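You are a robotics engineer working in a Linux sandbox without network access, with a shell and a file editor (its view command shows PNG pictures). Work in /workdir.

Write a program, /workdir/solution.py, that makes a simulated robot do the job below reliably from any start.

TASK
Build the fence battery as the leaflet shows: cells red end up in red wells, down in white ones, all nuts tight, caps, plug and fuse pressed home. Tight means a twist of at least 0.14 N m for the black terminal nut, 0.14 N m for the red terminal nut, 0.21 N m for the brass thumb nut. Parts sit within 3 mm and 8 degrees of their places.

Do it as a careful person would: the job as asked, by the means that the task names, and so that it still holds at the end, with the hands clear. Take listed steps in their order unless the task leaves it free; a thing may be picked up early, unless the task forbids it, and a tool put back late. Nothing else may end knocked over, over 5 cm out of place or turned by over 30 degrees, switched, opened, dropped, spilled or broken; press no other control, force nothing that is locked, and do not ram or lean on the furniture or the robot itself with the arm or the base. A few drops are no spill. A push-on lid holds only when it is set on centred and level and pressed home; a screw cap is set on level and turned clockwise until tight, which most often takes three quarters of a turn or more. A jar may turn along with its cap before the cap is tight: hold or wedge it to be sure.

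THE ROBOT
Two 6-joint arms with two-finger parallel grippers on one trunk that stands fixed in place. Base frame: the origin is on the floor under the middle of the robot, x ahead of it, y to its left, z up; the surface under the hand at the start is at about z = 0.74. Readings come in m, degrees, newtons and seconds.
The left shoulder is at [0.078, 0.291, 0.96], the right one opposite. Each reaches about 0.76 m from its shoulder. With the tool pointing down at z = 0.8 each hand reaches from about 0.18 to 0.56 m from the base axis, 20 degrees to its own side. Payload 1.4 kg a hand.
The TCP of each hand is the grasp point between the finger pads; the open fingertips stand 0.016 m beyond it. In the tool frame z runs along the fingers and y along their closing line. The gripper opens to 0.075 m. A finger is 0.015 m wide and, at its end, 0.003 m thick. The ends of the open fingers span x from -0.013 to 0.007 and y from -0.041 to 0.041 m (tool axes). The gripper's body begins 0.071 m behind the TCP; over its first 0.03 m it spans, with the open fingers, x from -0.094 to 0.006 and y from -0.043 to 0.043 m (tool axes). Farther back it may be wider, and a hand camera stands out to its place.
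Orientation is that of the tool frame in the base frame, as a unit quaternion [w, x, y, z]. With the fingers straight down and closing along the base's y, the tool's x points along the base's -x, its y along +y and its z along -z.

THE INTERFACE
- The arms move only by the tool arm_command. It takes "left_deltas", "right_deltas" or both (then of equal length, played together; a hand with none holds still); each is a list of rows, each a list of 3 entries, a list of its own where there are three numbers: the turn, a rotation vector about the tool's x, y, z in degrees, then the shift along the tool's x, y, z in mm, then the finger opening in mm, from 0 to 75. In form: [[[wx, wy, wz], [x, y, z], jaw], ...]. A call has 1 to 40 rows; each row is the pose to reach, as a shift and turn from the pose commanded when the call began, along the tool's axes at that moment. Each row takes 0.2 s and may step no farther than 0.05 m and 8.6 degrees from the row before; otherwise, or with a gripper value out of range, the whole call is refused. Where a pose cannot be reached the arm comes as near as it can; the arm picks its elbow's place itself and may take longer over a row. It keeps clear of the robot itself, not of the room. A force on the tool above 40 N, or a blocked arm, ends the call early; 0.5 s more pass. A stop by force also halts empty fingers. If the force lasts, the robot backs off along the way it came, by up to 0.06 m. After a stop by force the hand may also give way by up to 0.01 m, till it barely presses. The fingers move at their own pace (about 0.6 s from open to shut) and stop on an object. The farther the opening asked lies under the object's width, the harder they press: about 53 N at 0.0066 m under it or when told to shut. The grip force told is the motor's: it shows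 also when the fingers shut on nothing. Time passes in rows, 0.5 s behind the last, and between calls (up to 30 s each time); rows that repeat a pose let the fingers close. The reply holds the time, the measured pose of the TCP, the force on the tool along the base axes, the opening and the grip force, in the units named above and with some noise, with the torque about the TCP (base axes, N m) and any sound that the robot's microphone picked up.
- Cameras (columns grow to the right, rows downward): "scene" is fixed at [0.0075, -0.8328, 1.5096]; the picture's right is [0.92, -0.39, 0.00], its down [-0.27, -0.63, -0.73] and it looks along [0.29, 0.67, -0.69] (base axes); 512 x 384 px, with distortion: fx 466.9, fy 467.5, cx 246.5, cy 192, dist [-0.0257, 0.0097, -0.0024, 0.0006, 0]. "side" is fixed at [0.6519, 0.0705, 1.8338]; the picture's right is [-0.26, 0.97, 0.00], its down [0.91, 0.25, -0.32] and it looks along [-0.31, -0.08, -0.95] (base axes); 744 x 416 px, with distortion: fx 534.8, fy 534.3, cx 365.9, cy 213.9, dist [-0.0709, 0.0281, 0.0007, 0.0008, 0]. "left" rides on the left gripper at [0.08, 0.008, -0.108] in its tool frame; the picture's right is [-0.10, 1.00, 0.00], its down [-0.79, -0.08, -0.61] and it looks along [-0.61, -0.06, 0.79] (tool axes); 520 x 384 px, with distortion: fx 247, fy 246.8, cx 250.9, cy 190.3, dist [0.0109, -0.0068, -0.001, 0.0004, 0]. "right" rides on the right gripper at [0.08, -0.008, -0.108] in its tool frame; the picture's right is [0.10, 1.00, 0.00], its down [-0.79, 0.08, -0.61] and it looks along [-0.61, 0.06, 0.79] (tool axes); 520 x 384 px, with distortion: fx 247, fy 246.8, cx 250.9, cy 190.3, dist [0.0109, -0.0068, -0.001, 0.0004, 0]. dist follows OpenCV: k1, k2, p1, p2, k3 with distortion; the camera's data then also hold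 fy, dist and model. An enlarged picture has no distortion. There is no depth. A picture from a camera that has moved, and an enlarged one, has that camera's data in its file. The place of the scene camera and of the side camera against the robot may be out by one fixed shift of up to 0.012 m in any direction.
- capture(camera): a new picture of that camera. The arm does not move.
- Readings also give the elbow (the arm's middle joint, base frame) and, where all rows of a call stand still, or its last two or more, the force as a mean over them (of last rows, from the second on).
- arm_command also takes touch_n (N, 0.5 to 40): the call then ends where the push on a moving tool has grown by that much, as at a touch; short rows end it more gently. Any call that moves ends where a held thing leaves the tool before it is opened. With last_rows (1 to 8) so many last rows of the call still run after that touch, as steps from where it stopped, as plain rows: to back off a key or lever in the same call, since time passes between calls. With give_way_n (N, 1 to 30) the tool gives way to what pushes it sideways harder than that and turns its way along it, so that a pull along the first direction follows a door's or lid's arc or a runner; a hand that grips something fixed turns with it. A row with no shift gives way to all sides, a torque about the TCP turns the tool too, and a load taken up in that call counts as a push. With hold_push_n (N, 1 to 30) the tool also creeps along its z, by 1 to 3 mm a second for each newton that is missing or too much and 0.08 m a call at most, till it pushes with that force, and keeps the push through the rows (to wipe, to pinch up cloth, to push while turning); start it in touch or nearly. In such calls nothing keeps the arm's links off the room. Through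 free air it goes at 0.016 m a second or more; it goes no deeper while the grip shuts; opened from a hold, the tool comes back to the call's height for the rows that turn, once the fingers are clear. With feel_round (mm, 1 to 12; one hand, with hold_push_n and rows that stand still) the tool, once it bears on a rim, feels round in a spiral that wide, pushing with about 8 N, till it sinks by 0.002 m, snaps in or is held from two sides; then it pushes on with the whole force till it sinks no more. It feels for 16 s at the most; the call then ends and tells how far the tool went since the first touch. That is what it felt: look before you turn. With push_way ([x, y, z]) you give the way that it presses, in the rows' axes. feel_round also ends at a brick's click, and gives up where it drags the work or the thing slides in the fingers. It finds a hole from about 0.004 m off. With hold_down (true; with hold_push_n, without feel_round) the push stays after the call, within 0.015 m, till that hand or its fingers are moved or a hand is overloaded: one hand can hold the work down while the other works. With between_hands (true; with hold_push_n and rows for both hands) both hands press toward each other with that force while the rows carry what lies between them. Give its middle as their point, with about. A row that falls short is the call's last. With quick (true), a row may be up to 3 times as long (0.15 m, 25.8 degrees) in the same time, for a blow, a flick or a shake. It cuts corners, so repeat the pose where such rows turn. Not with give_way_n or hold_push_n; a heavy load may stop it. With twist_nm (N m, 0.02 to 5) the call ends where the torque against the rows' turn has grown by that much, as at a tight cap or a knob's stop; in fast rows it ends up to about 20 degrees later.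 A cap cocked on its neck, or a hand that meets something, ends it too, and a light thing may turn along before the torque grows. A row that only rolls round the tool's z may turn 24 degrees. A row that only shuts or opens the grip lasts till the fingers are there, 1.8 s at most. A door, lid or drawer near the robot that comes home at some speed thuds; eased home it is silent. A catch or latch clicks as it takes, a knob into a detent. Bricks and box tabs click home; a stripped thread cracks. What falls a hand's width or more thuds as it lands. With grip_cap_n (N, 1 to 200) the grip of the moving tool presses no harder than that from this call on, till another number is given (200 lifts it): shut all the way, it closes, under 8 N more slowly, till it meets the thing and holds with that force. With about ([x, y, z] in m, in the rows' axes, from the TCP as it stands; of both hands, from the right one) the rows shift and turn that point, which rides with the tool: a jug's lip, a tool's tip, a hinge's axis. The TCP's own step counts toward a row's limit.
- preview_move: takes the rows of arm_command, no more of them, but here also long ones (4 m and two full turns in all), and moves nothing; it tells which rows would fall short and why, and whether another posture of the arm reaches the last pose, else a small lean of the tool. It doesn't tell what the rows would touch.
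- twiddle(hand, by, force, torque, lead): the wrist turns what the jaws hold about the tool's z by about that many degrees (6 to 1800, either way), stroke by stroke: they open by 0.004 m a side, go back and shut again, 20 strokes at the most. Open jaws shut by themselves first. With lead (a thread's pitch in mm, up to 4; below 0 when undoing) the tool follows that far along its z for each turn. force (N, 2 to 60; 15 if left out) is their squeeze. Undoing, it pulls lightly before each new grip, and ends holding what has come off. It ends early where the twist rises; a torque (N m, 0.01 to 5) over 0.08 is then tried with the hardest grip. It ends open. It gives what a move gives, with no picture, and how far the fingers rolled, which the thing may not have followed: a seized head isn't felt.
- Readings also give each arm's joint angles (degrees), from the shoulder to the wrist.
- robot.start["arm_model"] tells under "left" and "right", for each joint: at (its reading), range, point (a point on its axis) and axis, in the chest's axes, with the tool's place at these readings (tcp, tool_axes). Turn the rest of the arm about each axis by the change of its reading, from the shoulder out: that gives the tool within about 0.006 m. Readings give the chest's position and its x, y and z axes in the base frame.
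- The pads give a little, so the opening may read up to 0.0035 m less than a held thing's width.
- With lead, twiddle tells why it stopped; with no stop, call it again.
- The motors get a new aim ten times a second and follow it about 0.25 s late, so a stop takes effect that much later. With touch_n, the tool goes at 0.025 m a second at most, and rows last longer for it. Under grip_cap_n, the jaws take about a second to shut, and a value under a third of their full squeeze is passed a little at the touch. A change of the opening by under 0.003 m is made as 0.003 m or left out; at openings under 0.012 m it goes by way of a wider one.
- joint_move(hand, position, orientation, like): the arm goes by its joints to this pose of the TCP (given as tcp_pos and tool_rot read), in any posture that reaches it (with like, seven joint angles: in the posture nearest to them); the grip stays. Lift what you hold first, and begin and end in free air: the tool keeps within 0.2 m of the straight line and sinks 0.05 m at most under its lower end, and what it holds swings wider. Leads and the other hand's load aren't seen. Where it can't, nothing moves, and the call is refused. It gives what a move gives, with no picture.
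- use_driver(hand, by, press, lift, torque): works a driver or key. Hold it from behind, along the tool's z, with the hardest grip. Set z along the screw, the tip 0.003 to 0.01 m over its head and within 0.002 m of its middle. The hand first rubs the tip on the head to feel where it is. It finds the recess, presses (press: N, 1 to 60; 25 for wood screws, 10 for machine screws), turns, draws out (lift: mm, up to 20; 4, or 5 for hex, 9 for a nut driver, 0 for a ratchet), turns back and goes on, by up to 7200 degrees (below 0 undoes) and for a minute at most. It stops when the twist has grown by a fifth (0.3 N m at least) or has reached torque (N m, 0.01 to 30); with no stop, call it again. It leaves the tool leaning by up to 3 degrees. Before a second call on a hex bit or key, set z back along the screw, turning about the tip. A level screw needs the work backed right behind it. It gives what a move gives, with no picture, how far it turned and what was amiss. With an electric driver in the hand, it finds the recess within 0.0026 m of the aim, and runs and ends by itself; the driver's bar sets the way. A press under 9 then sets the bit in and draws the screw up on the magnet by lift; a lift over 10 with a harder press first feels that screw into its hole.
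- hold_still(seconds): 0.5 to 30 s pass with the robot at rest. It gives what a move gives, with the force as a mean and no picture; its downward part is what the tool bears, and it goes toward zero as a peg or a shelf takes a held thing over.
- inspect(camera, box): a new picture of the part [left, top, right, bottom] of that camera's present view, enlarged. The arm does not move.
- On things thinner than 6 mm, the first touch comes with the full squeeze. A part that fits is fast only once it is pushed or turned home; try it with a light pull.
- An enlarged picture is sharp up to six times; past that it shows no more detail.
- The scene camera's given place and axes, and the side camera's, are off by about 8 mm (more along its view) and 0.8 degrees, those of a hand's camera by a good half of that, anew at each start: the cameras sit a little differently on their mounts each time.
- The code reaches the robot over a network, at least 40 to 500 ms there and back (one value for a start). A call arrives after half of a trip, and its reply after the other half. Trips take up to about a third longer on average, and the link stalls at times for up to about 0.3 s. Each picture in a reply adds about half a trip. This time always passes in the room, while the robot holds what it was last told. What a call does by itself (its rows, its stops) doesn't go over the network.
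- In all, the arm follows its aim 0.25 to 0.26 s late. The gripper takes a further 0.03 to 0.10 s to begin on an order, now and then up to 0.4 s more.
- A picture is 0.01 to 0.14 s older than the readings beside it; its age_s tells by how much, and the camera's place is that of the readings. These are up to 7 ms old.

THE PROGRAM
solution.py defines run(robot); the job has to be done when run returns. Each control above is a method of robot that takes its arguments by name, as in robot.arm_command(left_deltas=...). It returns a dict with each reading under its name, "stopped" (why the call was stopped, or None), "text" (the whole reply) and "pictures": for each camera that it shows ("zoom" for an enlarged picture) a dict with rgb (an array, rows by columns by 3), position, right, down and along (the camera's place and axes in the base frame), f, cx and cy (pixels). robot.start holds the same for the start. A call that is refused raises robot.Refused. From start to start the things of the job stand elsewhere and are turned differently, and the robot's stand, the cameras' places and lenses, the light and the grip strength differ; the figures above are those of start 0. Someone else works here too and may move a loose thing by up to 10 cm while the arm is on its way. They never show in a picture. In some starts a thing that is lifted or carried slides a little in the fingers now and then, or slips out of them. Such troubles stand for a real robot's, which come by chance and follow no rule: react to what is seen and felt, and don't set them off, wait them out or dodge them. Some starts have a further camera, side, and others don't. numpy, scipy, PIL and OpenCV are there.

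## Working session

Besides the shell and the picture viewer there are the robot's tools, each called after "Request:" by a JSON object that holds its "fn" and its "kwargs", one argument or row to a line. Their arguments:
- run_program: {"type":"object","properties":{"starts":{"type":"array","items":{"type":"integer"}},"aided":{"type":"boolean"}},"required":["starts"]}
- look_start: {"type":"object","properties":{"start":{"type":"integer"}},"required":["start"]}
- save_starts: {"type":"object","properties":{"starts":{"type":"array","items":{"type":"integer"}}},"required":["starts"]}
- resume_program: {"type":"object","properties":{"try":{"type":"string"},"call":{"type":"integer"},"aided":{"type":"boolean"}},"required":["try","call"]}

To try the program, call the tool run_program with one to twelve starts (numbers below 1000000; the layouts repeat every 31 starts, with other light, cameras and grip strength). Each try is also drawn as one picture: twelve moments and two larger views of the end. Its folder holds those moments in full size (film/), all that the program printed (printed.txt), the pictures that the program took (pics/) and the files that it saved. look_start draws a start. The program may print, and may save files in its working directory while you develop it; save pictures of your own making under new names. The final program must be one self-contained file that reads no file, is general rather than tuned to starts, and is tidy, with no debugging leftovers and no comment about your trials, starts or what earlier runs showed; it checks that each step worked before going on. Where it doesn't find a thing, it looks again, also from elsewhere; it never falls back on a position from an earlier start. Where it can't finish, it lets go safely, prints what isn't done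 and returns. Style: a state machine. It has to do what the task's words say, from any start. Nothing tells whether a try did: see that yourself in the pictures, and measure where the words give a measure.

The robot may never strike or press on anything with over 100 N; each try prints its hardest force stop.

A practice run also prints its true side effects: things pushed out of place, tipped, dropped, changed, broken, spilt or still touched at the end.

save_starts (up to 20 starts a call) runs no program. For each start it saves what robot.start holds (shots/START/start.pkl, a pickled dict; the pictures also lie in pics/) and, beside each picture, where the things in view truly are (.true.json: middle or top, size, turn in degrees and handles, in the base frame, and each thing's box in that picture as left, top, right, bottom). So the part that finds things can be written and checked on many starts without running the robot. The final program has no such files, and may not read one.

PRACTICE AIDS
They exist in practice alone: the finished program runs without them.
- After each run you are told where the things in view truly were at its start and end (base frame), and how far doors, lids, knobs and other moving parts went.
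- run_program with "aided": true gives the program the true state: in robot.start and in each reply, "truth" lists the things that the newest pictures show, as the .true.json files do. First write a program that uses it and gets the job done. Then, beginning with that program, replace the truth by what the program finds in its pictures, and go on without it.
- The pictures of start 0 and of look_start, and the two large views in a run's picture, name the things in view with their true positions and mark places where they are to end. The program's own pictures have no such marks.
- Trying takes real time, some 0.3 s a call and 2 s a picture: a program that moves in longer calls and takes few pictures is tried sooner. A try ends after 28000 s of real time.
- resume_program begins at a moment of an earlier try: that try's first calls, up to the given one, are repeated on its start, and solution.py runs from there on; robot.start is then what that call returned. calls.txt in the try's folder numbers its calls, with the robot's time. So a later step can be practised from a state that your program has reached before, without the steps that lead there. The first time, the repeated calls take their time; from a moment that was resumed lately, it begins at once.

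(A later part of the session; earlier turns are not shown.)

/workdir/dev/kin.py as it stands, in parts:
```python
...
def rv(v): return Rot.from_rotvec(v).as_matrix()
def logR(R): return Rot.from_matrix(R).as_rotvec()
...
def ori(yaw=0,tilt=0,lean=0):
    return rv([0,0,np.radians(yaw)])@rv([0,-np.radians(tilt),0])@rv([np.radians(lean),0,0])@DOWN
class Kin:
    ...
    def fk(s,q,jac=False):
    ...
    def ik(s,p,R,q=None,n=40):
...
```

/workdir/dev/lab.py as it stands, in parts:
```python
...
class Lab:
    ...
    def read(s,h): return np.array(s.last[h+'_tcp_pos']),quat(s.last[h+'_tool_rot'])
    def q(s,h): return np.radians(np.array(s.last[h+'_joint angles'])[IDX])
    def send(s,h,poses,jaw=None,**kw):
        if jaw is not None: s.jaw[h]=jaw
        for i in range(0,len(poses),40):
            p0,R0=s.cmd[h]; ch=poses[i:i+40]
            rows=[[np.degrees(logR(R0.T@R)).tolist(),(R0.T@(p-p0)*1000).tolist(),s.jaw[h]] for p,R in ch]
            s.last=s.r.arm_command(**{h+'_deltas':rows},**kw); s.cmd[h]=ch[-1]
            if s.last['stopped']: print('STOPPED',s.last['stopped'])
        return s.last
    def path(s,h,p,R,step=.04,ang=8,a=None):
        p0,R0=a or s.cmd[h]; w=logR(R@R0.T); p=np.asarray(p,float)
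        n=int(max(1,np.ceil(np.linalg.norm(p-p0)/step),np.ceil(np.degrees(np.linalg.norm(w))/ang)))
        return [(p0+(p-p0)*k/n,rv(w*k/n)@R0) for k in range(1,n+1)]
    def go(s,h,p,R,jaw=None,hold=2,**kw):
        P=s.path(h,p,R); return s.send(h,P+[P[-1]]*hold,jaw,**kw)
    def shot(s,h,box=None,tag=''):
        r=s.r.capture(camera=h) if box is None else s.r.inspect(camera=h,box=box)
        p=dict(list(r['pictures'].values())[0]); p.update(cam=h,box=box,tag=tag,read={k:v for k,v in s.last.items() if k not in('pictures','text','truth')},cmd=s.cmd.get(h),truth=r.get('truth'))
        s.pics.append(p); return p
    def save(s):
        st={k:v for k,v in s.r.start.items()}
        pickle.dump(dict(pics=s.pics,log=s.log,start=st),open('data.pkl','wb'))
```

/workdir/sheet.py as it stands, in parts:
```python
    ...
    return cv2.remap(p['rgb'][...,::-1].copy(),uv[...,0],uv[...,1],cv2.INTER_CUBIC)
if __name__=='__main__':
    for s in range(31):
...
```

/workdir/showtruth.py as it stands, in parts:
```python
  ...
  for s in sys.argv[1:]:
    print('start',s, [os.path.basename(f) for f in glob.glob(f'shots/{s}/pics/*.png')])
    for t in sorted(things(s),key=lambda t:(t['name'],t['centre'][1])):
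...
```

```bash
cd /workdir; cat runs/005*/printed.txt
```

```text
arrive cmd [0. 0. 0.] read [-7.8 -1.9  1.1] [-0.46  1.26 -2.13] dq [ 0.11 -0.59  0.61  1.28  0.16  2.3 ] F [-3.2, -1.1, -0.8] fk [-0.07 -0.11  0.35]
wait cmd [0. 0. 0.] read [-3.6 -1.3  2.3] [-0.33  0.31 -0.6 ] dq [ 0.11 -0.59  0.31  0.68  0.16  0.6 ] F [-2.8, -1.9, -1.1] fk [-0.21  0.07  0.38]
wait cmd [0. 0. 0.] read [-3.4 -1.2  2.4] [-0.33  0.31 -0.6 ] dq [ 0.11 -0.59  0.21  0.68  0.16  0.6 ] F [-3.3, -0.9, -1.2] fk [-0.01  0.19  0.72]
wait cmd [0. 0. 0.] read [-3.3 -1.2  2.4] [-0.2   0.22 -0.48] dq [ 0.11 -0.49  0.21  0.68  0.16  0.6 ] F [-4.5, -1.6, -1.1] fk [-0.17  0.16  0.04]
ax0 cmd [1. 0. 0.] read [-2.  -0.7  3.6] [-0.14 -0.01 -0.46] dq [ 0.08 -0.7   0.25  0.56  0.18  0.66] F [-4.3, -2.8, 0.1] fk [ 0.07 -0.3   0.14]
ax0 cmd [2. 0. 0.] read [-1.7 -0.9  3.2] [-0.14 -0.01 -0.46] dq [ 0.14 -0.82  0.49  0.44  0.19  0.62] F [-3.9, -2.1, -0.5] fk [0.15 0.02 0.3 ]
ax0 cmd [3. 0. 0.] read [-0.7 -0.7  3.8] [-0.11 -0.12 -0.46] dq [ 0.21 -0.94  0.63  0.31  0.2   0.59] F [-4.0, -1.7, -0.4] fk [-0.08  0.16 -0.11]
ax0 cmd [4. 0. 0.] read [-0.5 -0.8  3.8] [-0.15 -0.01 -0.35] dq [ 0.27 -1.15  0.97  0.19  0.21  0.55] F [-4.0, -1.9, -0.1] fk [-0.24  0.2  -0.11]
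ax0 cmd [6. 0. 0.] read [ 2.1 -0.4  3.6] [ 0.02 -0.2  -0.34] dq [ 0.3  -1.09  0.86  0.03  0.23  0.48] F [-4.5, -1.5, -1.4] fk [0.1  0.43 0.17]
ax0 cmd [8. 0. 0.] read [4.6 0.  3.5] [ 0.05 -0.31 -0.35] dq [ 0.33 -1.13  0.97 -0.23  0.25  0.5 ] F [-4.2, -2.3, -1.4] fk [0.13 0.52 0.14]
ax0 cmd [7. 0. 0.] read [4.6 0.1 3.5] [ 0.08 -0.42 -0.35] dq [ 0.26 -0.91  0.61 -0.1   0.24  0.44] F [-3.0, -1.8, -1.4] fk [0.13 0.42 0.14]
ax0 cmd [6. 0. 0.] read [4.7 0.  3.5] [ 0.08 -0.42 -0.35] dq [ 0.1  -0.69  0.26  0.03  0.23  0.38] F [-2.3, -0.6, -0.9] fk [ 0.38 -0.12  0.14]
ax0 cmd [5. 0. 0.] read [4.7 0.  3.5] [ 0.08 -0.42 -0.35] dq [ 0.03 -0.47  0.02  0.16  0.22  0.32] F [-2.3, -0.8, 0.5] fk [-0.01 -0.34 -0.3 ]
ax0 cmd [4. 0. 0.] read [4.5 0.2 3.4] [ 0.07 -0.43 -0.21] dq [ 0.07 -0.25 -0.33  0.29  0.21  0.25] F [-1.8, -0.9, -0.1] fk [-0.16  0.1  -0.2 ]
ax0 cmd [2. 0. 0.] read [4.  0.9 3.3] [ 0.07 -0.43 -0.21] dq [ 0.04  0.08 -0.91  0.44  0.19  0.12] F [1.6, 0.3, 1.3] fk [0.02 0.05 0.16]
ax0 cmd [0. 0. 0.] read [ 1.4 -0.1  0.7] [-0.17 -0.02 -0.13] dq [-0.09  0.41 -0.89  0.58  0.16 -0.  ] F [3.1, 1.0, 0.5] fk [ 0.28 -0.25  0.38]
ax0 cmd [-2.  0.  0.] read [-0.9 -1.  -1.5] [-0.44  0.5  -0.02] dq [-0.12  0.84 -0.96  0.72  0.14 -0.03] F [2.1, 1.8, -0.3] fk [ 0.17  0.23 -0.03]
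ax0 cmd [0. 0. 0.] read [-0.6 -1.2 -1.5] [-0.43  0.51 -0.13] dq [-0.09  0.41 -0.39  0.58  0.16 -0.  ] F [0.2, 0.3, 0.5] fk [ 0.28 -0.25  0.41]
ax1 cmd [0. 1. 0.] read [-0.8 -0.8 -1.4] [-0.44  0.5  -0.02] dq [-0.11  0.29 -0.2   0.51  0.14 -0.02] F [-0.3, -0.7, 0.4] fk [0.1  0.04 0.31]
ax1 cmd [0. 2. 0.] read [-0.8 -0.7 -1.4] [-0.44  0.5  -0.02] dq [-0.22  0.17 -0.01  0.45  0.12 -0.13] F [-0.1, 0.3, -0.7] fk [ 0.1  -0.06  0.31]
ax1 cmd [0. 3. 0.] read [-1.  -0.1 -1.3] [-0.44  0.5  -0.02] dq [-0.24  0.05  0.18  0.38  0.1  -0.25] F [-0.9, -1.3, 0.3] fk [-0.05 -0.03  0.21]
ax1 cmd [0. 4. 0.] read [-1.2  0.4 -1.3] [-0.45  0.49  0.12] dq [-0.26 -0.07  0.37  0.31  0.08 -0.36] F [0.0, -0.6, -0.8] fk [-0.2   0.09  0.21]
ax1 cmd [0. 6. 0.] read [-1.8  1.6 -1.3] [-0.35  0.52  0.24] dq [-0.39 -0.22  0.65  0.17  0.04 -0.59] F [-1.7, -0.7, -1.3] fk [ 0.38 -0.29 -0.04]
ax1 cmd [0. 8. 0.] read [-2.5  3.4 -1.1] [-0.35  0.52  0.24] dq [-0.32 -0.46  0.94  0.03  0.   -0.52] F [-2.5, -1.2, -0.4] fk [0.31 0.21 0.19]
ax1 cmd [0. 7. 0.] read [-2.4  3.4 -1. ] [-0.35  0.52  0.24] dq [-0.2  -0.34  0.75  0.1   0.02 -0.41] F [-2.6, -1.6, -1.2] fk [0.21 0.21 0.09]
ax1 cmd [0. 6. 0.] read [-2.3  3.3 -1. ] [-0.32  0.41  0.24] dq [-0.09 -0.22  0.55  0.17  0.04 -0.29] F [-1.7, 0.3, -0.7] fk [0.11 0.31 0.09]
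ax1 cmd [0. 5. 0.] read [-2.1  3.1 -1. ] [-0.31  0.41  0.13] dq [-0.07 -0.09  0.36  0.24  0.06 -0.18] F [-1.4, -1.2, -2.1] fk [ 0.26 -0.11  0.09]
ax1 cmd [0. 4. 0.] read [-2.   2.6 -0.9] [-0.31  0.41  0.13] dq [ 0.04  0.03  0.27  0.31  0.08 -0.06] F [-0.8, 0.4, 0.1] fk [-0.24  0.16 -0.44]
ax1 cmd [0. 2. 0.] read [-1.5  1.7 -1. ] [-0.3   0.42 -0.01] dq [ 0.08  0.17 -0.11  0.45  0.12  0.17] F [0.7, -0.5, 1.0] fk [ 0.03 -0.16  0.34]
ax1 cmd [0. 0. 0.] read [-1.5  1.4 -1.1] [-0.3   0.42 -0.01] dq [ 0.31  0.41 -0.49  0.48  0.16  0.4 ] F [1.8, 1.6, -0.4] fk [0.4  0.35 0.43]
ax1 cmd [ 0. -2.  0.] read [-0.4 -0.8 -1.3] [-0.38  0.4  -0.35] dq [ 0.25  0.65 -0.76  0.61  0.21  0.53] F [1.8, 2.3, 0.9] fk [-0.01  0.38  0.2 ]
ax1 cmd [0. 0. 0.] read [-0.6 -0.5 -1.3] [-0.38  0.4  -0.35] dq [ 0.01  0.41 -0.39  0.48  0.16  0.3 ] F [2.8, 1.4, 0.8] fk [0.19 0.08 0.2 ]
ax2 cmd [0. 0. 1.] read [-0.7 -0.3 -1.3] [-0.38  0.4  -0.35] dq [ 0.01  0.43 -0.19  0.26  0.16  0.3 ] F [2.3, 0.9, 1.0] fk [ 0.29 -0.12  0.2 ]
ax2 cmd [0. 0. 2.] read [-0.5 -0.6 -1.2] [-0.38  0.4  -0.35] dq [0.01 0.45 0.01 0.05 0.16 0.3 ] F [0.8, 0.4, 0.7] fk [0.09 0.18 0.1 ]
ax2 cmd [0. 0. 3.] read [-0.6 -0.4 -1.2] [-0.38  0.4  -0.35] dq [ 0.01  0.46  0.21 -0.17  0.16  0.3 ] F [0.5, 0.9, -1.0] fk [ 0.19 -0.02  0.1 ]
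ax2 cmd [0. 0. 4.] read [-0.6 -0.3 -1.1] [-0.38  0.4  -0.35] dq [ 0.01  0.48  0.42 -0.29  0.16  0.3 ] F [0.5, 0.1, -0.3] fk [-0.18 -0.33  0.01]
ax2 cmd [0. 0. 6.] read [-2.3 -0.9 -0.7] [-0.62  0.81 -0.24] dq [ 0.01  0.5   0.73 -0.33  0.16  0.3 ] F [-0.9, -0.5, -1.1] fk [ 0.43 -0.33  0.07]
ax2 cmd [0. 0. 8.] read [-2.8 -1.9 -0.5] [-0.67  1.04 -0.37] dq [ 0.01  0.53  1.05 -0.47  0.16  0.3 ] F [-1.8, -1.1, -1.8] fk [0.21 0.27 0.33]
ax2 cmd [0. 0. 7.] read [-2.6 -1.4  0. ] [-0.64  0.93 -0.37] dq [ 0.01  0.52  0.74 -0.15  0.16  0.3 ] F [-2.2, -1.2, -0.7] fk [ 0.04 -0.22  0.27]
ax2 cmd [0. 0. 6.] read [-2.4 -1.4  0. ] [-0.64  0.93 -0.37] dq [ 0.01  0.5   0.53 -0.03  0.16  0.3 ] F [-0.5, -0.7, -1.4] fk [ 0.21 -0.01  0.26]
ax2 cmd [0. 0. 5.] read [-2.4 -1.4  0.1] [-0.62  0.82 -0.27] dq [0.01 0.49 0.32 0.19 0.16 0.3 ] F [-1.1, 0.0, -1.0] fk [ 0.21 -0.01  0.16]
ax2 cmd [0. 0. 4.] read [-2.4 -1.4  0.1] [-0.62  0.82 -0.27] dq [0.01 0.48 0.12 0.41 0.16 0.3 ] F [-0.4, 1.5, -0.7] fk [ 0.21 -0.01  0.16]
ax2 cmd [0. 0. 2.] read [-2.3 -1.4  0.1] [-0.62  0.82 -0.27] dq [ 0.01  0.45 -0.29  0.85  0.16  0.3 ] F [0.9, 0.9, 0.8] fk [ 0.11 -0.01  0.16]
ax2 cmd [0. 0. 0.] read [-0.7 -0.6 -0.1] [-0.41  0.51 -0.35] dq [ 0.01  0.41 -0.59  0.78  0.16  0.3 ] F [1.5, 0.4, 0.8] fk [-0.03  0.01 -0.11]
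ax2 cmd [ 0.  0. -2.] read [ 0.3 -0.3 -0.9] [-0.21  0.21 -0.34] dq [ 0.01  0.27 -0.69  0.72  0.16  0.3 ] F [2.1, 0.8, 1.5] fk [-0.3   0.11  0.04]
ax2 cmd [0. 0. 0.] read [ 0.2 -0.1 -0.9] [-0.21  0.21 -0.34] dq [ 0.01  0.31 -0.39  0.28  0.16  0.3 ] F [0.0, 0.9, 0.4] fk [0.2  0.13 0.47]
from [50, 0, 0] cmd [0. 0. 0.] read [-0.3 -1.8 -4.2] [-0.83  0.98  0.34] dq [-0.09  1.01 -0.69  0.88  0.16 -0.5 ] F [3.1, 1.2, 1.1] fk [-0.13 -0.15  0.34]
wait cmd [0. 0. 0.] read [-0.4 -1.8 -4.2] [-0.83  0.98  0.34] dq [-0.09  1.01 -0.69  0.88  0.16 -0.5 ] F [3.6, 1.6, 0.0] fk [-0.03 -0.15  0.34]
from [-50, 0, 0] cmd [0. 0. 0.] read [-3.6 -0.3  2.2] [ 0.34 -0.47 -0.44] dq [ 0.21 -1.39  1.71 -0.82  0.16  0.7 ] F [-4.5, -2.1, -0.5] fk [-0.16 -0.   -0.25]
wait cmd [0. 0. 0.] read [-3.5 -0.2  2.3] [ 0.34 -0.47 -0.44] dq [ 0.21 -1.39  1.61 -0.82  0.16  0.7 ] F [-3.1, -2.0, -0.2] fk [0.14 0.12 0.09]
from [0, 50, 0] cmd [0. 0. 0.] read [ 0.5 -1.5 -7.6] [-0.89  1.11 -0.75] dq [-0.09  1.61 -0.79  0.58  0.26  0.6 ] F [4.1, 2.2, 0.3] fk [-0.11  0.64  0.03]
wait cmd [0. 0. 0.] read [ 0.4 -1.5 -7.6] [-0.89  1.11 -0.75] dq [-0.09  1.51 -0.69  0.58  0.26  0.5 ] F [2.9, 1.8, 0.8] fk [-0.3   0.39  0.29]
from [0, -50, 0] cmd [0. 0. 0.] read [-1.6  0.6  2.4] [ 0.48 -0.45  0.52] dq [ 0.11 -0.89  0.91 -0.52 -0.24 -0.4 ] F [-3.4, -1.2, -1.6] fk [-0.15 -0.23 -0.33]
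wait cmd [0. 0. 0.] read [-1.4  0.7  2.5] [ 0.48 -0.45  0.52] dq [ 0.11 -0.89  0.81 -0.52 -0.24 -0.4 ] F [-3.2, -1.4, -0.7] fk [ 0.05 -0.11  0.01]
from [0, 0, 50] cmd [0. 0. 0.] read [-2.7 -1.   3.2] [ 0.3  -0.15  0.4 ] dq [ 0.01 -0.99  0.71 -0.02 -0.24 -0.4 ] F [0.9, -0.4, 0.7] fk [0.29 0.18 0.43]
wait cmd [0. 0. 0.] read [-2.8 -1.   3. ] [ 0.27 -0.04  0.41] dq [ 0.01 -0.99  0.81 -0.02 -0.24 -0.4 ] F [0.5, -0.5, 1.3] fk [-0.01 -0.04  0.19]
```

```bash
cd /workdir; cat >> dev/lab.py <<'E'
    def dither(s,h,amps,jaw=None,band=(.3,1.2,1.2,.8,.3,.65),sg=(1,1,1,1,1,1)):
        k=s.kin[h]; p,R=s.cmd[h]; q,_=k.ik(p,R,s.q(h)); B=np.radians(band)*sg
        return s.send(h,[k.fk(q+a*B) if a else (p,R) for a in amps],jaw)
E
cat > solution.py <<'E'
import sys; sys.path[:0]=['/workdir/dev']
from lab import *
def run(robot):
    L=Lab(robot); h='right'; f=open('out.txt','w')
    L.go('left',[.25,.4,.97],ori(0,0))
    p=np.array([.42,-.1,.92]);R=ori(30,10)
    pats={'a':[2,-2,1.7,-1.7,1.4,-1.4,1.1,-1.1,.8,-.8,0],
          'b':[2,-2,2,-2,2,-2,1.5,-1.5,1,-1,0],
          'c':[1.5,1.5,-1.4,-1.4,1.2,1.2,-1.1,-1.1,.9,.9,-.8,-.8,0],
          'd':[1.5,-1.5]*5+[1,-1,0],
          'e':[2.5,-2.5,2.2,-2.2,1.9,-1.9,1.6,-1.6,1.3,-1.3,1,-1,.7,-.7,0]}
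    for name,pat in pats.items():
        E=[];Q=[]
        for d in ([30,0,0],[-30,0,0],[0,30,0],[0,-30,0],[0,0,30]):
            L.send(h,L.path(h,p+np.array(d)/1000,R)*2+[(p,R)]*2); L.dither(h,pat)
            pr,Rr=L.read(h); qc,e=L.kin[h].ik(*L.cmd[h],L.q(h))
            E.append(np.r_[(pr-p)*1000,np.degrees(logR(Rr@R.T))]); Q.append(np.degrees(L.q(h)-qc))
        print(name,'mean',np.mean(E,0),'sd',np.std(E,0),'dq sd',np.std(Q,0),file=f)
    L.go(h,[.36,-.07,.90],ori(0,0)); L.shot(h); L.shot(h,[130,40,390,232])
    L.go(h,[.36,-.07,.90],ori(0,0),jaw=20,hold=4); L.shot(h); L.shot(h,[190,120,320,216])
    L.go('left',[.30,.14,.90],ori(-90,20)); L.shot('left'); L.shot('scene',[170,20,330,140])
    L.save()
E
```

```text
(no output)
```

Request:
{"fn": "run_program", "kwargs": {
  "starts": [0]
}}

```text
start 0: the program crashed; ended at 3 s after 2 calls; force stops 0; side effects: none; picture: runs/006_start0/film.png
truly, at the start (base frame, m): cell holder middle [0.402, -0.072, 0.806], turned -92.0 degrees; lithium cell middle [0.493, 0.124, 0.784], turned -90.0 degrees; lithium cell middle [0.428, 0.124, 0.784], turned 90.0 degrees; lithium cell middle [0.493, 0.186, 0.784], turned -90.0 degrees; lithium cell middle [0.428, 0.186, 0.784], turned 90.0 degrees; lithium cell middle [0.493, 0.248, 0.784], turned -90.0 degrees; lithium cell middle [0.428, 0.248, 0.784], turned 90.0 degrees; lithium cell middle [0.493, 0.31, 0.784], turned -90.0 degrees; lithium cell middle [0.428, 0.31, 0.784], turned 90.0 degrees; copper link plate middle [0.396, -0.312, 0.757], turned -87.0 degrees; copper link plate middle [0.37, -0.523, 0.755], turned -162.0 degrees; clear terminal guard middle [0.493, -0.368, 0.769], turned -87.0 degrees; black terminal nut middle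 [0.276, 0.323, 0.759], turned -156.0 degrees; red terminal nut middle [0.343, 0.248, 0.759], turned -90.0 degrees; brass thumb nut middle [0.306, -0.261, 0.756], turned 15.0 degrees; white stud cap middle [0.32, -0.404, 0.758], turned -87.0 degrees
truly, at the end (base frame, m): cell holder middle [0.402, -0.072, 0.806], turned -92.0 degrees; lithium cell middle [0.493, 0.124, 0.784], turned -90.0 degrees; lithium cell middle [0.428, 0.124, 0.784], turned 90.0 degrees; lithium cell middle [0.493, 0.186, 0.784], turned -90.0 degrees; lithium cell middle [0.428, 0.186, 0.784], turned 90.0 degrees; lithium cell middle [0.493, 0.248, 0.784], turned -90.0 degrees; lithium cell middle [0.428, 0.248, 0.784], turned 90.0 degrees; lithium cell middle [0.493, 0.31, 0.784], turned -90.0 degrees; lithium cell middle [0.428, 0.31, 0.784], turned 90.0 degrees; copper link plate middle [0.396, -0.312, 0.757], turned -87.0 degrees; copper link plate middle [0.37, -0.523, 0.755], turned -162.0 degrees; clear terminal guard middle [0.493, -0.368, 0.769], turned -87.0 degrees; black terminal nut middle [0.276, 0.323, 0.759], turned -156.0 degrees; red terminal nut middle [0.343, 0.248, 0.759], turned -90.0 degrees; brass thumb nut middle [0.306, -0.261, 0.756], turned 15.0 degrees; white stud cap middle [0.32, -0.404, 0.758], turned -87.0 degrees
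Traceback (most recent call last):
  File "solution.py", line 15, in run
    L.send(h,L.path(h,p+np.array(d)/1000,R)*2+[(p,R)]*2); L.dither(h,pat)
    ~~~~~~^^^^^^^^^^^^^^^^^^^^^^^^^^^^^^^^^^^^^^^^^^^^^^
  File "/workdir/dev/lab.py", line 16, in send
    s.last=s.r.arm_command(**{h+'_deltas':rows},**kw); s.cmd[h]=ch[-1]
           ~~~~~~~~~~~~~~~^^^^^^^^^^^^^^^^^^^^^^^^^^^
Refused: row 7 steps farther than a row can; nothing moved
```

```bash
cd /workdir; cat runs/006*/out.txt; cat > dev/mont.py <<'E'
import sys,cv2,numpy as np,pickle
def mont(ims,cols,out,scale=1,w=None):
    H=max(i.shape[0] for i in ims);W=max(i.shape[1] for i in ims)
    ims=[cv2.copyMakeBorder(i,0,H-i.shape[0],0,W-i.shape[1],cv2.BORDER_CONSTANT) for i in ims]
    while len(ims)%cols: ims.append(ims[0]*0)
    m=np.vstack([np.hstack(ims[i:i+cols]) for i in range(0,len(ims),cols)])
    if scale!=1: m=cv2.resize(m,None,fx=scale,fy=scale,interpolation=cv2.INTER_CUBIC if scale>1 else cv2.INTER_AREA)
    cv2.imwrite(out,m)
if __name__=='__main__':
    import glob
    d=glob.glob(f'/workdir/runs/{sys.argv[1]}*')[0]; fs=sorted(glob.glob(d+'/pics/*.png')); fs=[f for f in fs if '/000_' not in f]
    idx=eval('np.r_['+sys.argv[2]+']'); ims=[]
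    for i in idx:
        im=cv2.imread(fs[i]); cv2.putText(im,str(i),(3,18),0,.6,(0,255,255),2); ims.append(im)
    mont(ims,int(sys.argv[3]),'/workdir/v/a.png',float(sys.argv[4]) if len(sys.argv)>4 else 1)
E
python3 dev/mont.py 006 0:6 3
```

```text
Traceback (most recent call last):
  File "/workdir/dev/mont.py", line 14, in <module>
    im=cv2.imread(fs[i]); cv2.putText(im,str(i),(3,18),0,.6,(0,255,255),2); ims.append(im)
                  ~~^^^
IndexError: list index out of range
```

View /workdir/v/a.png

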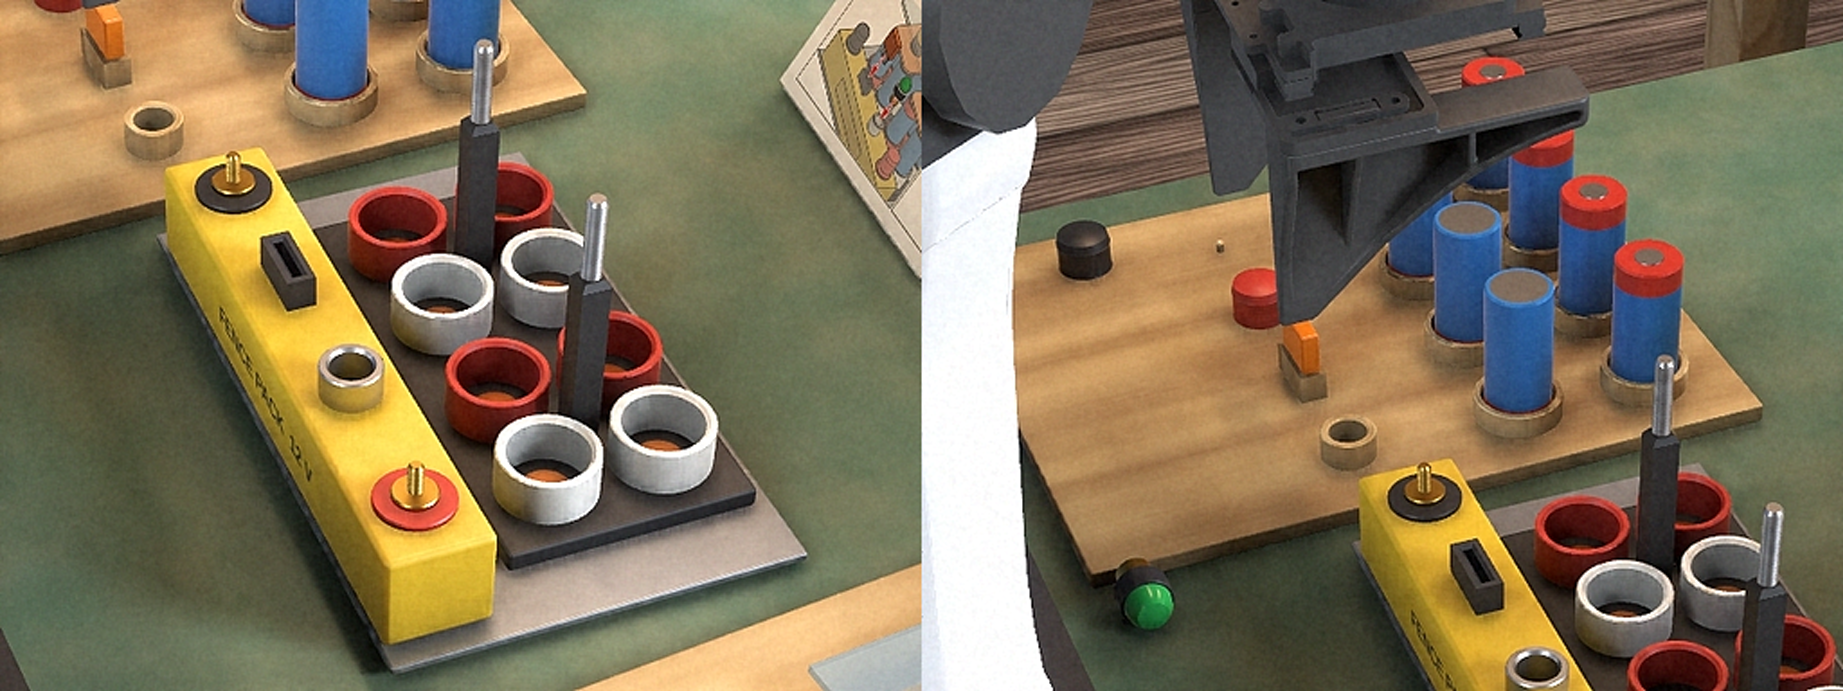

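```bash
cd /workdir; sed -i 's/L.send(h,L.path(h,p+np.array(d)\/1000,R)\*2+/L.send(h,L.path(h,p+np.array(d)\/1000,R)+[(p+np.array(d)\/1000,R)]+/' solution.py
```

```text
(no output)
```

Request:
{"fn": "run_program", "kwargs": {
  "starts": [0]
}}

```text
start 0: the program crashed; ended at 5 s after 3 calls; force stops 0; side effects: none; picture: runs/007_start0/film.png
truly, at the start (base frame, m): cell holder middle [0.402, -0.072, 0.806], turned -92.0 degrees; lithium cell middle [0.493, 0.124, 0.784], turned -90.0 degrees; lithium cell middle [0.428, 0.124, 0.784], turned 90.0 degrees; lithium cell middle [0.493, 0.186, 0.784], turned -90.0 degrees; lithium cell middle [0.428, 0.186, 0.784], turned 90.0 degrees; lithium cell middle [0.493, 0.248, 0.784], turned -90.0 degrees; lithium cell middle [0.428, 0.248, 0.784], turned 90.0 degrees; lithium cell middle [0.493, 0.31, 0.784], turned -90.0 degrees; lithium cell middle [0.428, 0.31, 0.784], turned 90.0 degrees; copper link plate middle [0.396, -0.312, 0.757], turned -87.0 degrees; copper link plate middle [0.37, -0.523, 0.755], turned -162.0 degrees; clear terminal guard middle [0.493, -0.368, 0.769], turned -87.0 degrees; black terminal nut middle [0.276, 0.323, 0.759], turned -156.0 degrees; red terminal nut middle [0.343, 0.248, 0.759], turned -90.0 degrees; brass thumb nut middle [0.306, -0.261, 0.756], turned 15.0 degrees; white stud cap middle [0.32, -0.404, 0.758], turned -87.0 degrees
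truly, at the end (base frame, m): cell holder middle [0.402, -0.072, 0.806], turned -92.0 degrees; lithium cell middle [0.493, 0.124, 0.784], turned -90.0 degrees; lithium cell middle [0.428, 0.124, 0.784], turned 90.0 degrees; lithium cell middle [0.493, 0.186, 0.784], turned -90.0 degrees; lithium cell middle [0.428, 0.186, 0.784], turned 90.0 degrees; lithium cell middle [0.493, 0.248, 0.784], turned -90.0 degrees; lithium cell middle [0.428, 0.248, 0.784], turned 90.0 degrees; lithium cell middle [0.493, 0.31, 0.784], turned -90.0 degrees; lithium cell middle [0.428, 0.31, 0.784], turned 90.0 degrees; copper link plate middle [0.396, -0.312, 0.757], turned -87.0 degrees; copper link plate middle [0.37, -0.523, 0.755], turned -162.0 degrees; clear terminal guard middle [0.493, -0.368, 0.769], turned -87.0 degrees; black terminal nut middle [0.276, 0.323, 0.759], turned -156.0 degrees; red terminal nut middle [0.343, 0.248, 0.759], turned -90.0 degrees; brass thumb nut middle [0.306, -0.261, 0.756], turned 15.0 degrees; white stud cap middle [0.32, -0.404, 0.758], turned -87.0 degrees
Traceback (most recent call last):
  File "solution.py", line 15, in run
    L.send(h,L.path(h,p+np.array(d)/1000,R)+[(p+np.array(d)/1000,R)]+[(p,R)]*2); L.dither(h,pat)
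                                                                                 ~~~~~~~~^^^^^^^
  File "/workdir/dev/lab.py", line 34, in dither
    return s.send(h,[k.fk(q+a*B) if a else (p,R) for a in amps],jaw)
           ~~~~~~^^^^^^^^^^^^^^^^^^^^^^^^^^^^^^^^^^^^^^^^^^^^^^^^^^^
  File "/workdir/dev/lab.py", line 16, in send
    s.last=s.r.arm_command(**{h+'_deltas':rows},**kw); s.cmd[h]=ch[-1]
           ~~~~~~~~~~~~~~~^^^^^^^^^^^^^^^^^^^^^^^^^^^
Refused: row 2 steps farther than a row can; nothing moved
```

```bash
cd /workdir; cat runs/007*/out.txt; python3 dev/mont.py 007 0:6 3
```

```text
Traceback (most recent call last):
  File "/workdir/dev/mont.py", line 14, in <module>
    im=cv2.imread(fs[i]); cv2.putText(im,str(i),(3,18),0,.6,(0,255,255),2); ims.append(im)
                  ~~^^^
IndexError: list index out of range
```

```bash
cd /workdir; sed -i 's/sg=(1,1,1,1,1,1)/sg=(1,1,-1,1,1,1)/' dev/lab.py; python3 - <<'E'
import sys; sys.path[:0]=['/workdir/dev']
from lab import *
st=pickle.load(open('/workdir/shots/0/start.pkl','rb'))
k=Kin(st,'right'); p=np.array([.42,-.1,.92]);R=ori(30,10); q,_=k.ik(p,R)
for sg in [(1,1,-1,1,1,1),(1,1,-1,1,-1,1),(1,1,-1,-1,1,1)]:
    a,b=k.fk(q+np.radians((.3,1.2,1.2,.8,.3,.65))*sg); print(sg,(a-p)*1000,np.degrees(logR(b@R.T)))
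E
```

```text
(1, 1, -1, 1, 1, 1) [ 0.19  2.15 -2.97] [-0.55  0.61 -0.39]
(1, 1, -1, 1, -1, 1) [-0.67  3.67 -2.97] [-0.04  0.9  -0.29]
(1, 1, -1, -1, 1, 1) [ 6.13  5.5  -3.02] [ 0.24 -0.78 -0.39]
```

Request:
{"fn": "run_program", "kwargs": {
  "starts": [0]
}}

```text
start 0: the program ran to its end; ended at 132 s after 60 calls; force stops 0; side effects: none; picture: runs/008_start0/film.png
truly, at the start (base frame, m): cell holder middle [0.402, -0.072, 0.806], turned -92.0 degrees; lithium cell middle [0.493, 0.124, 0.784], turned -90.0 degrees; lithium cell middle [0.428, 0.124, 0.784], turned 90.0 degrees; lithium cell middle [0.493, 0.186, 0.784], turned -90.0 degrees; lithium cell middle [0.428, 0.186, 0.784], turned 90.0 degrees; lithium cell middle [0.493, 0.248, 0.784], turned -90.0 degrees; lithium cell middle [0.428, 0.248, 0.784], turned 90.0 degrees; lithium cell middle [0.493, 0.31, 0.784], turned -90.0 degrees; lithium cell middle [0.428, 0.31, 0.784], turned 90.0 degrees; copper link plate middle [0.396, -0.312, 0.757], turned -87.0 degrees; copper link plate middle [0.37, -0.523, 0.755], turned -162.0 degrees; clear terminal guard middle [0.493, -0.368, 0.769], turned -87.0 degrees; black terminal nut middle [0.276, 0.323, 0.759], turned -156.0 degrees; red terminal nut middle [0.343, 0.248, 0.759], turned -90.0 degrees; brass thumb nut middle [0.306, -0.261, 0.756], turned 15.0 degrees; white stud cap middle [0.32, -0.404, 0.758], turned -87.0 degrees
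truly, at the end (base frame, m): cell holder middle [0.402, -0.072, 0.806], turned -92.0 degrees; lithium cell middle [0.493, 0.124, 0.784], turned -90.0 degrees; lithium cell middle [0.428, 0.124, 0.784], turned 90.0 degrees; lithium cell middle [0.493, 0.186, 0.784], turned -90.0 degrees; lithium cell middle [0.428, 0.186, 0.784], turned 90.0 degrees; lithium cell middle [0.493, 0.248, 0.784], turned -90.0 degrees; lithium cell middle [0.428, 0.248, 0.784], turned 90.0 degrees; lithium cell middle [0.493, 0.31, 0.784], turned -90.0 degrees; lithium cell middle [0.428, 0.31, 0.784], turned 90.0 degrees; copper link plate middle [0.396, -0.312, 0.757], turned -87.0 degrees; copper link plate middle [0.37, -0.523, 0.755], turned -162.0 degrees; clear terminal guard middle [0.493, -0.368, 0.769], turned -87.0 degrees; black terminal nut middle [0.276, 0.323, 0.759], turned -156.0 degrees; red terminal nut middle [0.343, 0.248, 0.759], turned -90.0 degrees; brass thumb nut middle [0.306, -0.261, 0.756], turned 15.0 degrees; white stud cap middle [0.32, -0.404, 0.758], turned -87.0 degrees
```

```bash
cd /workdir; cat runs/008*/out.txt; python3 dev/mont.py 008 0:6 3
```

```text
a mean [-1.26 -0.4  -3.86 -0.35  0.55 -0.1 ] sd [0.5  0.83 2.09 0.25 0.35 0.19] dq sd [0.05 0.35 0.13 0.12 0.1  0.12]
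b mean [-1.42 -0.76 -3.6  -0.33  0.6   0.08] sd [0.42 0.96 2.49 0.21 0.33 0.07] dq sd [0.07 0.29 0.2  0.11 0.08 0.1 ]
c mean [-1.22 -0.86 -2.62 -0.25  0.41  0.01] sd [0.81 0.4  2.2  0.12 0.25 0.08] dq sd [0.05 0.24 0.23 0.12 0.04 0.11]
d mean [-0.88 -1.02 -2.7  -0.24  0.41 -0.08] sd [0.64 0.55 3.29 0.25 0.44 0.09] dq sd [0.06 0.44 0.13 0.14 0.04 0.12]
e mean [-1.16 -0.92 -3.38 -0.31  0.49 -0.05] sd [0.46 0.59 0.65 0.1  0.12 0.06] dq sd [0.05 0.1  0.15 0.1  0.05 0.04]
```

View /workdir/v/a.png

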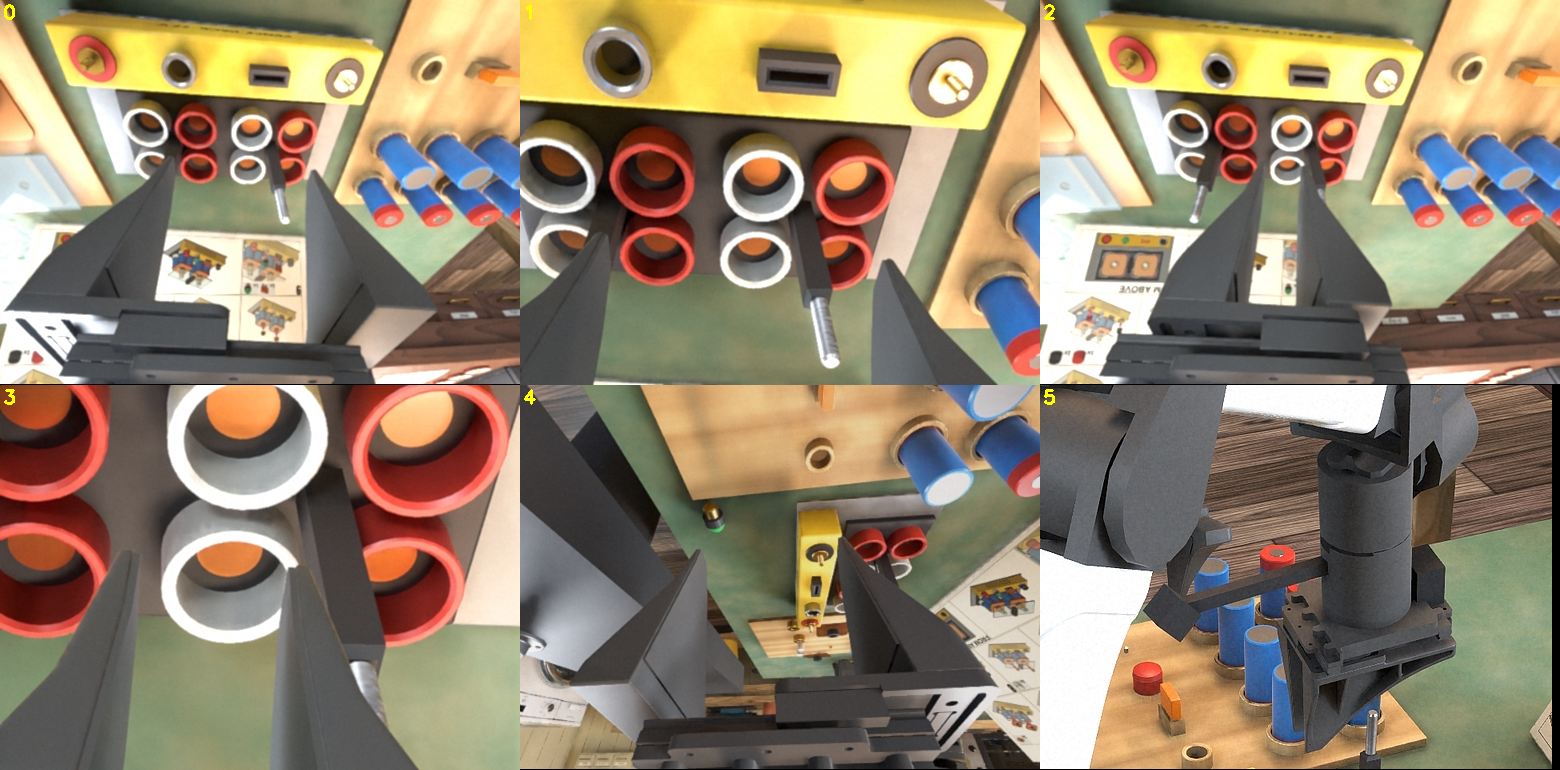

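```bash
cd /workdir; cat > solution.py <<'E'
import sys; sys.path[:0]=['/workdir/dev']
from lab import *
def run(robot):
    L=Lab(robot); rng=np.random.default_rng(1)
    H=np.array([t for t in robot.start['truth'] if t['name']=='cell holder'][0]['centre'])
    for h,o,sg in (('right','left',-1),('left','right',1)):
        L.go(o,[.25,-sg*.42,.98],ori(0,0))
        n=0; k=L.kin[h]
        while n<30:
            yaw=np.degrees(np.arctan2(H[1]-sg*.3,H[0]-.06))+rng.uniform(-75,75); R=ori(yaw,rng.uniform(-12,35),rng.uniform(-8,8))
            look=R@np.array([-.61,0,.79])*.85+R@np.array([.79,0,.61])*.25; look/=np.linalg.norm(look)
            c=np.r_[H[:2],.77]+rng.uniform(-.03,.03,3)*[1,1,0]-look*rng.uniform(.22,.36)
            p=c-R@[.08,0,-.108]
            if p[2]<.905 or p[2]>1.0 or p[0]<.22 or p[0]>H[0]+.05: continue
            q,e=k.ik(p,R)
            if e>1e-4 or (q<k.lim[:,0]+.08).any() or (q>k.lim[:,1]-.08).any(): continue
            q0,_=k.ik(*L.cmd[h],L.q(h))
            if np.abs(q-q0).max()>1.6: continue
            m=int(np.abs(q-q0).max()/.06)+2
            L.send(h,[k.fk(q0+(q-q0)*j/m) for j in range(1,m+1)]+[(p,R)]*3)
            L.shot(h,[40,0,480,325]); n+=1
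    L.save()
E
```

```text
(no output)
```

Request:
{"fn": "run_program", "kwargs": {
  "starts": [0,3],
  "aided": true
}}

```text
start 0: the program ran to its end; ended at 276 s after 122 calls; force stops 0; side effects: none; picture: runs/009_start0/film.png
truly, at the start (base frame, m): cell holder middle [0.402, -0.072, 0.806], turned -92.0 degrees; lithium cell middle [0.493, 0.124, 0.784], turned -90.0 degrees; lithium cell middle [0.428, 0.124, 0.784], turned 90.0 degrees; lithium cell middle [0.493, 0.186, 0.784], turned -90.0 degrees; lithium cell middle [0.428, 0.186, 0.784], turned 90.0 degrees; lithium cell middle [0.493, 0.248, 0.784], turned -90.0 degrees; lithium cell middle [0.428, 0.248, 0.784], turned 90.0 degrees; lithium cell middle [0.493, 0.31, 0.784], turned -90.0 degrees; lithium cell middle [0.428, 0.31, 0.784], turned 90.0 degrees; copper link plate middle [0.396, -0.312, 0.757], turned -87.0 degrees; copper link plate middle [0.37, -0.523, 0.755], turned -162.0 degrees; clear terminal guard middle [0.493, -0.368, 0.769], turned -87.0 degrees; black terminal nut middle [0.276, 0.323, 0.759], turned -156.0 degrees; red terminal nut middle [0.343, 0.248, 0.759], turned -90.0 degrees; brass thumb nut middle [0.306, -0.261, 0.756], turned 15.0 degrees; white stud cap middle [0.32, -0.404, 0.758], turned -87.0 degrees
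truly, at the end (base frame, m): cell holder middle [0.402, -0.072, 0.806], turned -92.0 degrees; lithium cell middle [0.493, 0.124, 0.784], turned -90.0 degrees; lithium cell middle [0.428, 0.124, 0.784], turned 90.0 degrees; lithium cell middle [0.493, 0.186, 0.784], turned -90.0 degrees; lithium cell middle [0.428, 0.186, 0.784], turned 90.0 degrees; lithium cell middle [0.493, 0.248, 0.784], turned -90.0 degrees; lithium cell middle [0.428, 0.248, 0.784], turned 90.0 degrees; lithium cell middle [0.493, 0.31, 0.784], turned -90.0 degrees; lithium cell middle [0.428, 0.31, 0.784], turned 90.0 degrees; copper link plate middle [0.396, -0.312, 0.757], turned -87.0 degrees; copper link plate middle [0.37, -0.523, 0.755], turned -162.0 degrees; clear terminal guard middle [0.493, -0.368, 0.769], turned -87.0 degrees; black terminal nut middle [0.276, 0.323, 0.759], turned -156.0 degrees; red terminal nut middle [0.343, 0.248, 0.759], turned -90.0 degrees; brass thumb nut middle [0.306, -0.261, 0.756], turned 15.0 degrees; white stud cap middle [0.32, -0.404, 0.758], turned -87.0 degrees

start 3: the program ran to its end; ended at 299 s after 122 calls; force stops 0; side effects: none; picture: runs/009_start3/film.png
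truly, at the start (base frame, m): cell holder middle [0.499, -0.034, 0.806], turned -91.0 degrees; lithium cell middle [0.646, 0.172, 0.784], turned -91.0 degrees; lithium cell middle [0.581, 0.173, 0.784], turned 89.0 degrees; lithium cell middle [0.647, 0.234, 0.784], turned -91.0 degrees; lithium cell middle [0.582, 0.235, 0.784], turned 89.0 degrees; lithium cell middle [0.649, 0.295, 0.784], turned -91.0 degrees; lithium cell middle [0.584, 0.297, 0.784], turned 89.0 degrees; lithium cell middle [0.65, 0.357, 0.784], turned -91.0 degrees; lithium cell middle [0.585, 0.359, 0.784], turned 89.0 degrees; copper link plate middle [0.543, -0.27, 0.757], turned -90.0 degrees; copper link plate middle [0.543, -0.39, 0.757], turned -90.0 degrees; clear terminal guard middle [0.638, -0.33, 0.769], turned -90.0 degrees; black terminal nut middle [0.469, 0.37, 0.759], turned -123.0 degrees; red terminal nut middle [0.499, 0.299, 0.759], turned -91.0 degrees; brass thumb nut middle [0.463, -0.234, 0.756], turned -90.0 degrees; white stud cap middle [0.464, -0.393, 0.758], turned 75.0 degrees
truly, at the end (base frame, m): cell holder middle [0.499, -0.034, 0.806], turned -91.0 degrees; lithium cell middle [0.646, 0.172, 0.784], turned -91.0 degrees; lithium cell middle [0.581, 0.173, 0.784], turned 89.0 degrees; lithium cell middle [0.647, 0.234, 0.784], turned -91.0 degrees; lithium cell middle [0.582, 0.235, 0.784], turned 89.0 degrees; lithium cell middle [0.649, 0.295, 0.784], turned -91.0 degrees; lithium cell middle [0.584, 0.297, 0.784], turned 89.0 degrees; lithium cell middle [0.65, 0.357, 0.784], turned -91.0 degrees; lithium cell middle [0.585, 0.359, 0.784], turned 89.0 degrees; copper link plate middle [0.543, -0.27, 0.757], turned -90.0 degrees; copper link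 plate middle [0.543, -0.39, 0.757], turned -90.0 degrees; clear terminal guard middle [0.638, -0.33, 0.769], turned -90.0 degrees; black terminal nut middle [0.469, 0.37, 0.759], turned -123.0 degrees; red terminal nut middle [0.499, 0.299, 0.759], turned -91.0 degrees; brass thumb nut middle [0.463, -0.234, 0.756], turned -90.0 degrees; white stud cap middle [0.464, -0.393, 0.758], turned 75.0 degrees
```

```bash
cd /workdir; ls runs; python3 dev/mont.py 009 0:60:5 4 0.8; cat > dev/o1.py <<'E'
import sys; sys.path[:0]=['/workdir','/workdir/dev']
from lab import *; from sheet import proj; import cv2,json
p=json.load(open('/workdir/runs/003_start0/pics/009_zoom.json')); p={k:np.array(v) for k,v in p.items()}; im=cv2.imread('/workdir/runs/003_start0/pics/009_zoom.png')
def back(p,uv,z):
    d=p['along']+p['right']*(uv[0]-p['cx'])/p['f']+p['down']*(uv[1]-p['cy'])/p['f']; return p['position']+d*(z-p['position'][2])/d[2]
pts={'baseFR':((168,334),.744),'baseFL':((646,485),.744),'baseNL':((734,189),.744),'w1':((317,211),.775),'w2':((401,236),.775),'w3':((500,266),.775),'w4':((587,292),.775),'w5':((285,294),.775),'w6':((371,320),.775),'w7':((470,352),.775),'w8':((559,379),.775),
'red':((314,79),.79),'sock':((425,108),.80),'fuse':((548,144),.80),'blk':((663,184),.79),'railNR':((283,33),.79),'railFR':((257,101),.79),'railNL':((722,165),.79),'railFL':((702,235),.79),'p1':((322,216),.871),'p2':((525,279),.871),'trayFR':((222,334),.752),'trayFL':((596,452),.752),'trayNL':((652,268),.752),'trayNR':((288,158),.752)}
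P={k:back(p,np.array(uv)/1.2,z) for k,(uv,z) in pts.items()}
a=np.radians(-2);Rz=rv([0,0,-a]); o=(P['baseFR']+P['baseNL'])/2
print(o)
for k,v in P.items(): print(k,(Rz@(v-o))[:2]*1000)
E
python3 dev/o1.py
```

```text
003_start0
004_start0
005_start0
006_start0
007_start0
008_start0
009_start0
009_start3
[ 0.41 -0.06  0.74]
baseFR [  84.27 -135.18]
baseFL [ 85.74 134.75]
baseNL [-84.27 135.18]
w1 [  2.52 -74.76]
w2 [  2.35 -27.33]
w3 [ 2.43 28.17]
w4 [ 2.31 76.44]
w5 [ 50.36 -75.79]
w6 [ 50.2  -27.81]
w7 [51.06 27.29]
w8 [50.93 76.06]
red [-63.24 -97.79]
sock [-62.34 -33.62]
fuse [-62.48  34.89]
blk [-62.18  98.77]
railNR [ -83.24 -122.73]
railFR [ -42.41 -122.9 ]
railNL [-81.51 125.81]
railFL [-41.45 126.23]
p1 [ 25.64 -51.85]
p2 [26.47 52.05]
trayFR [  76.87 -105.44]
trayFL [ 78.11 104.75]
trayNL [-25.94 104.79]
trayNR [ -26.49 -104.88]
```

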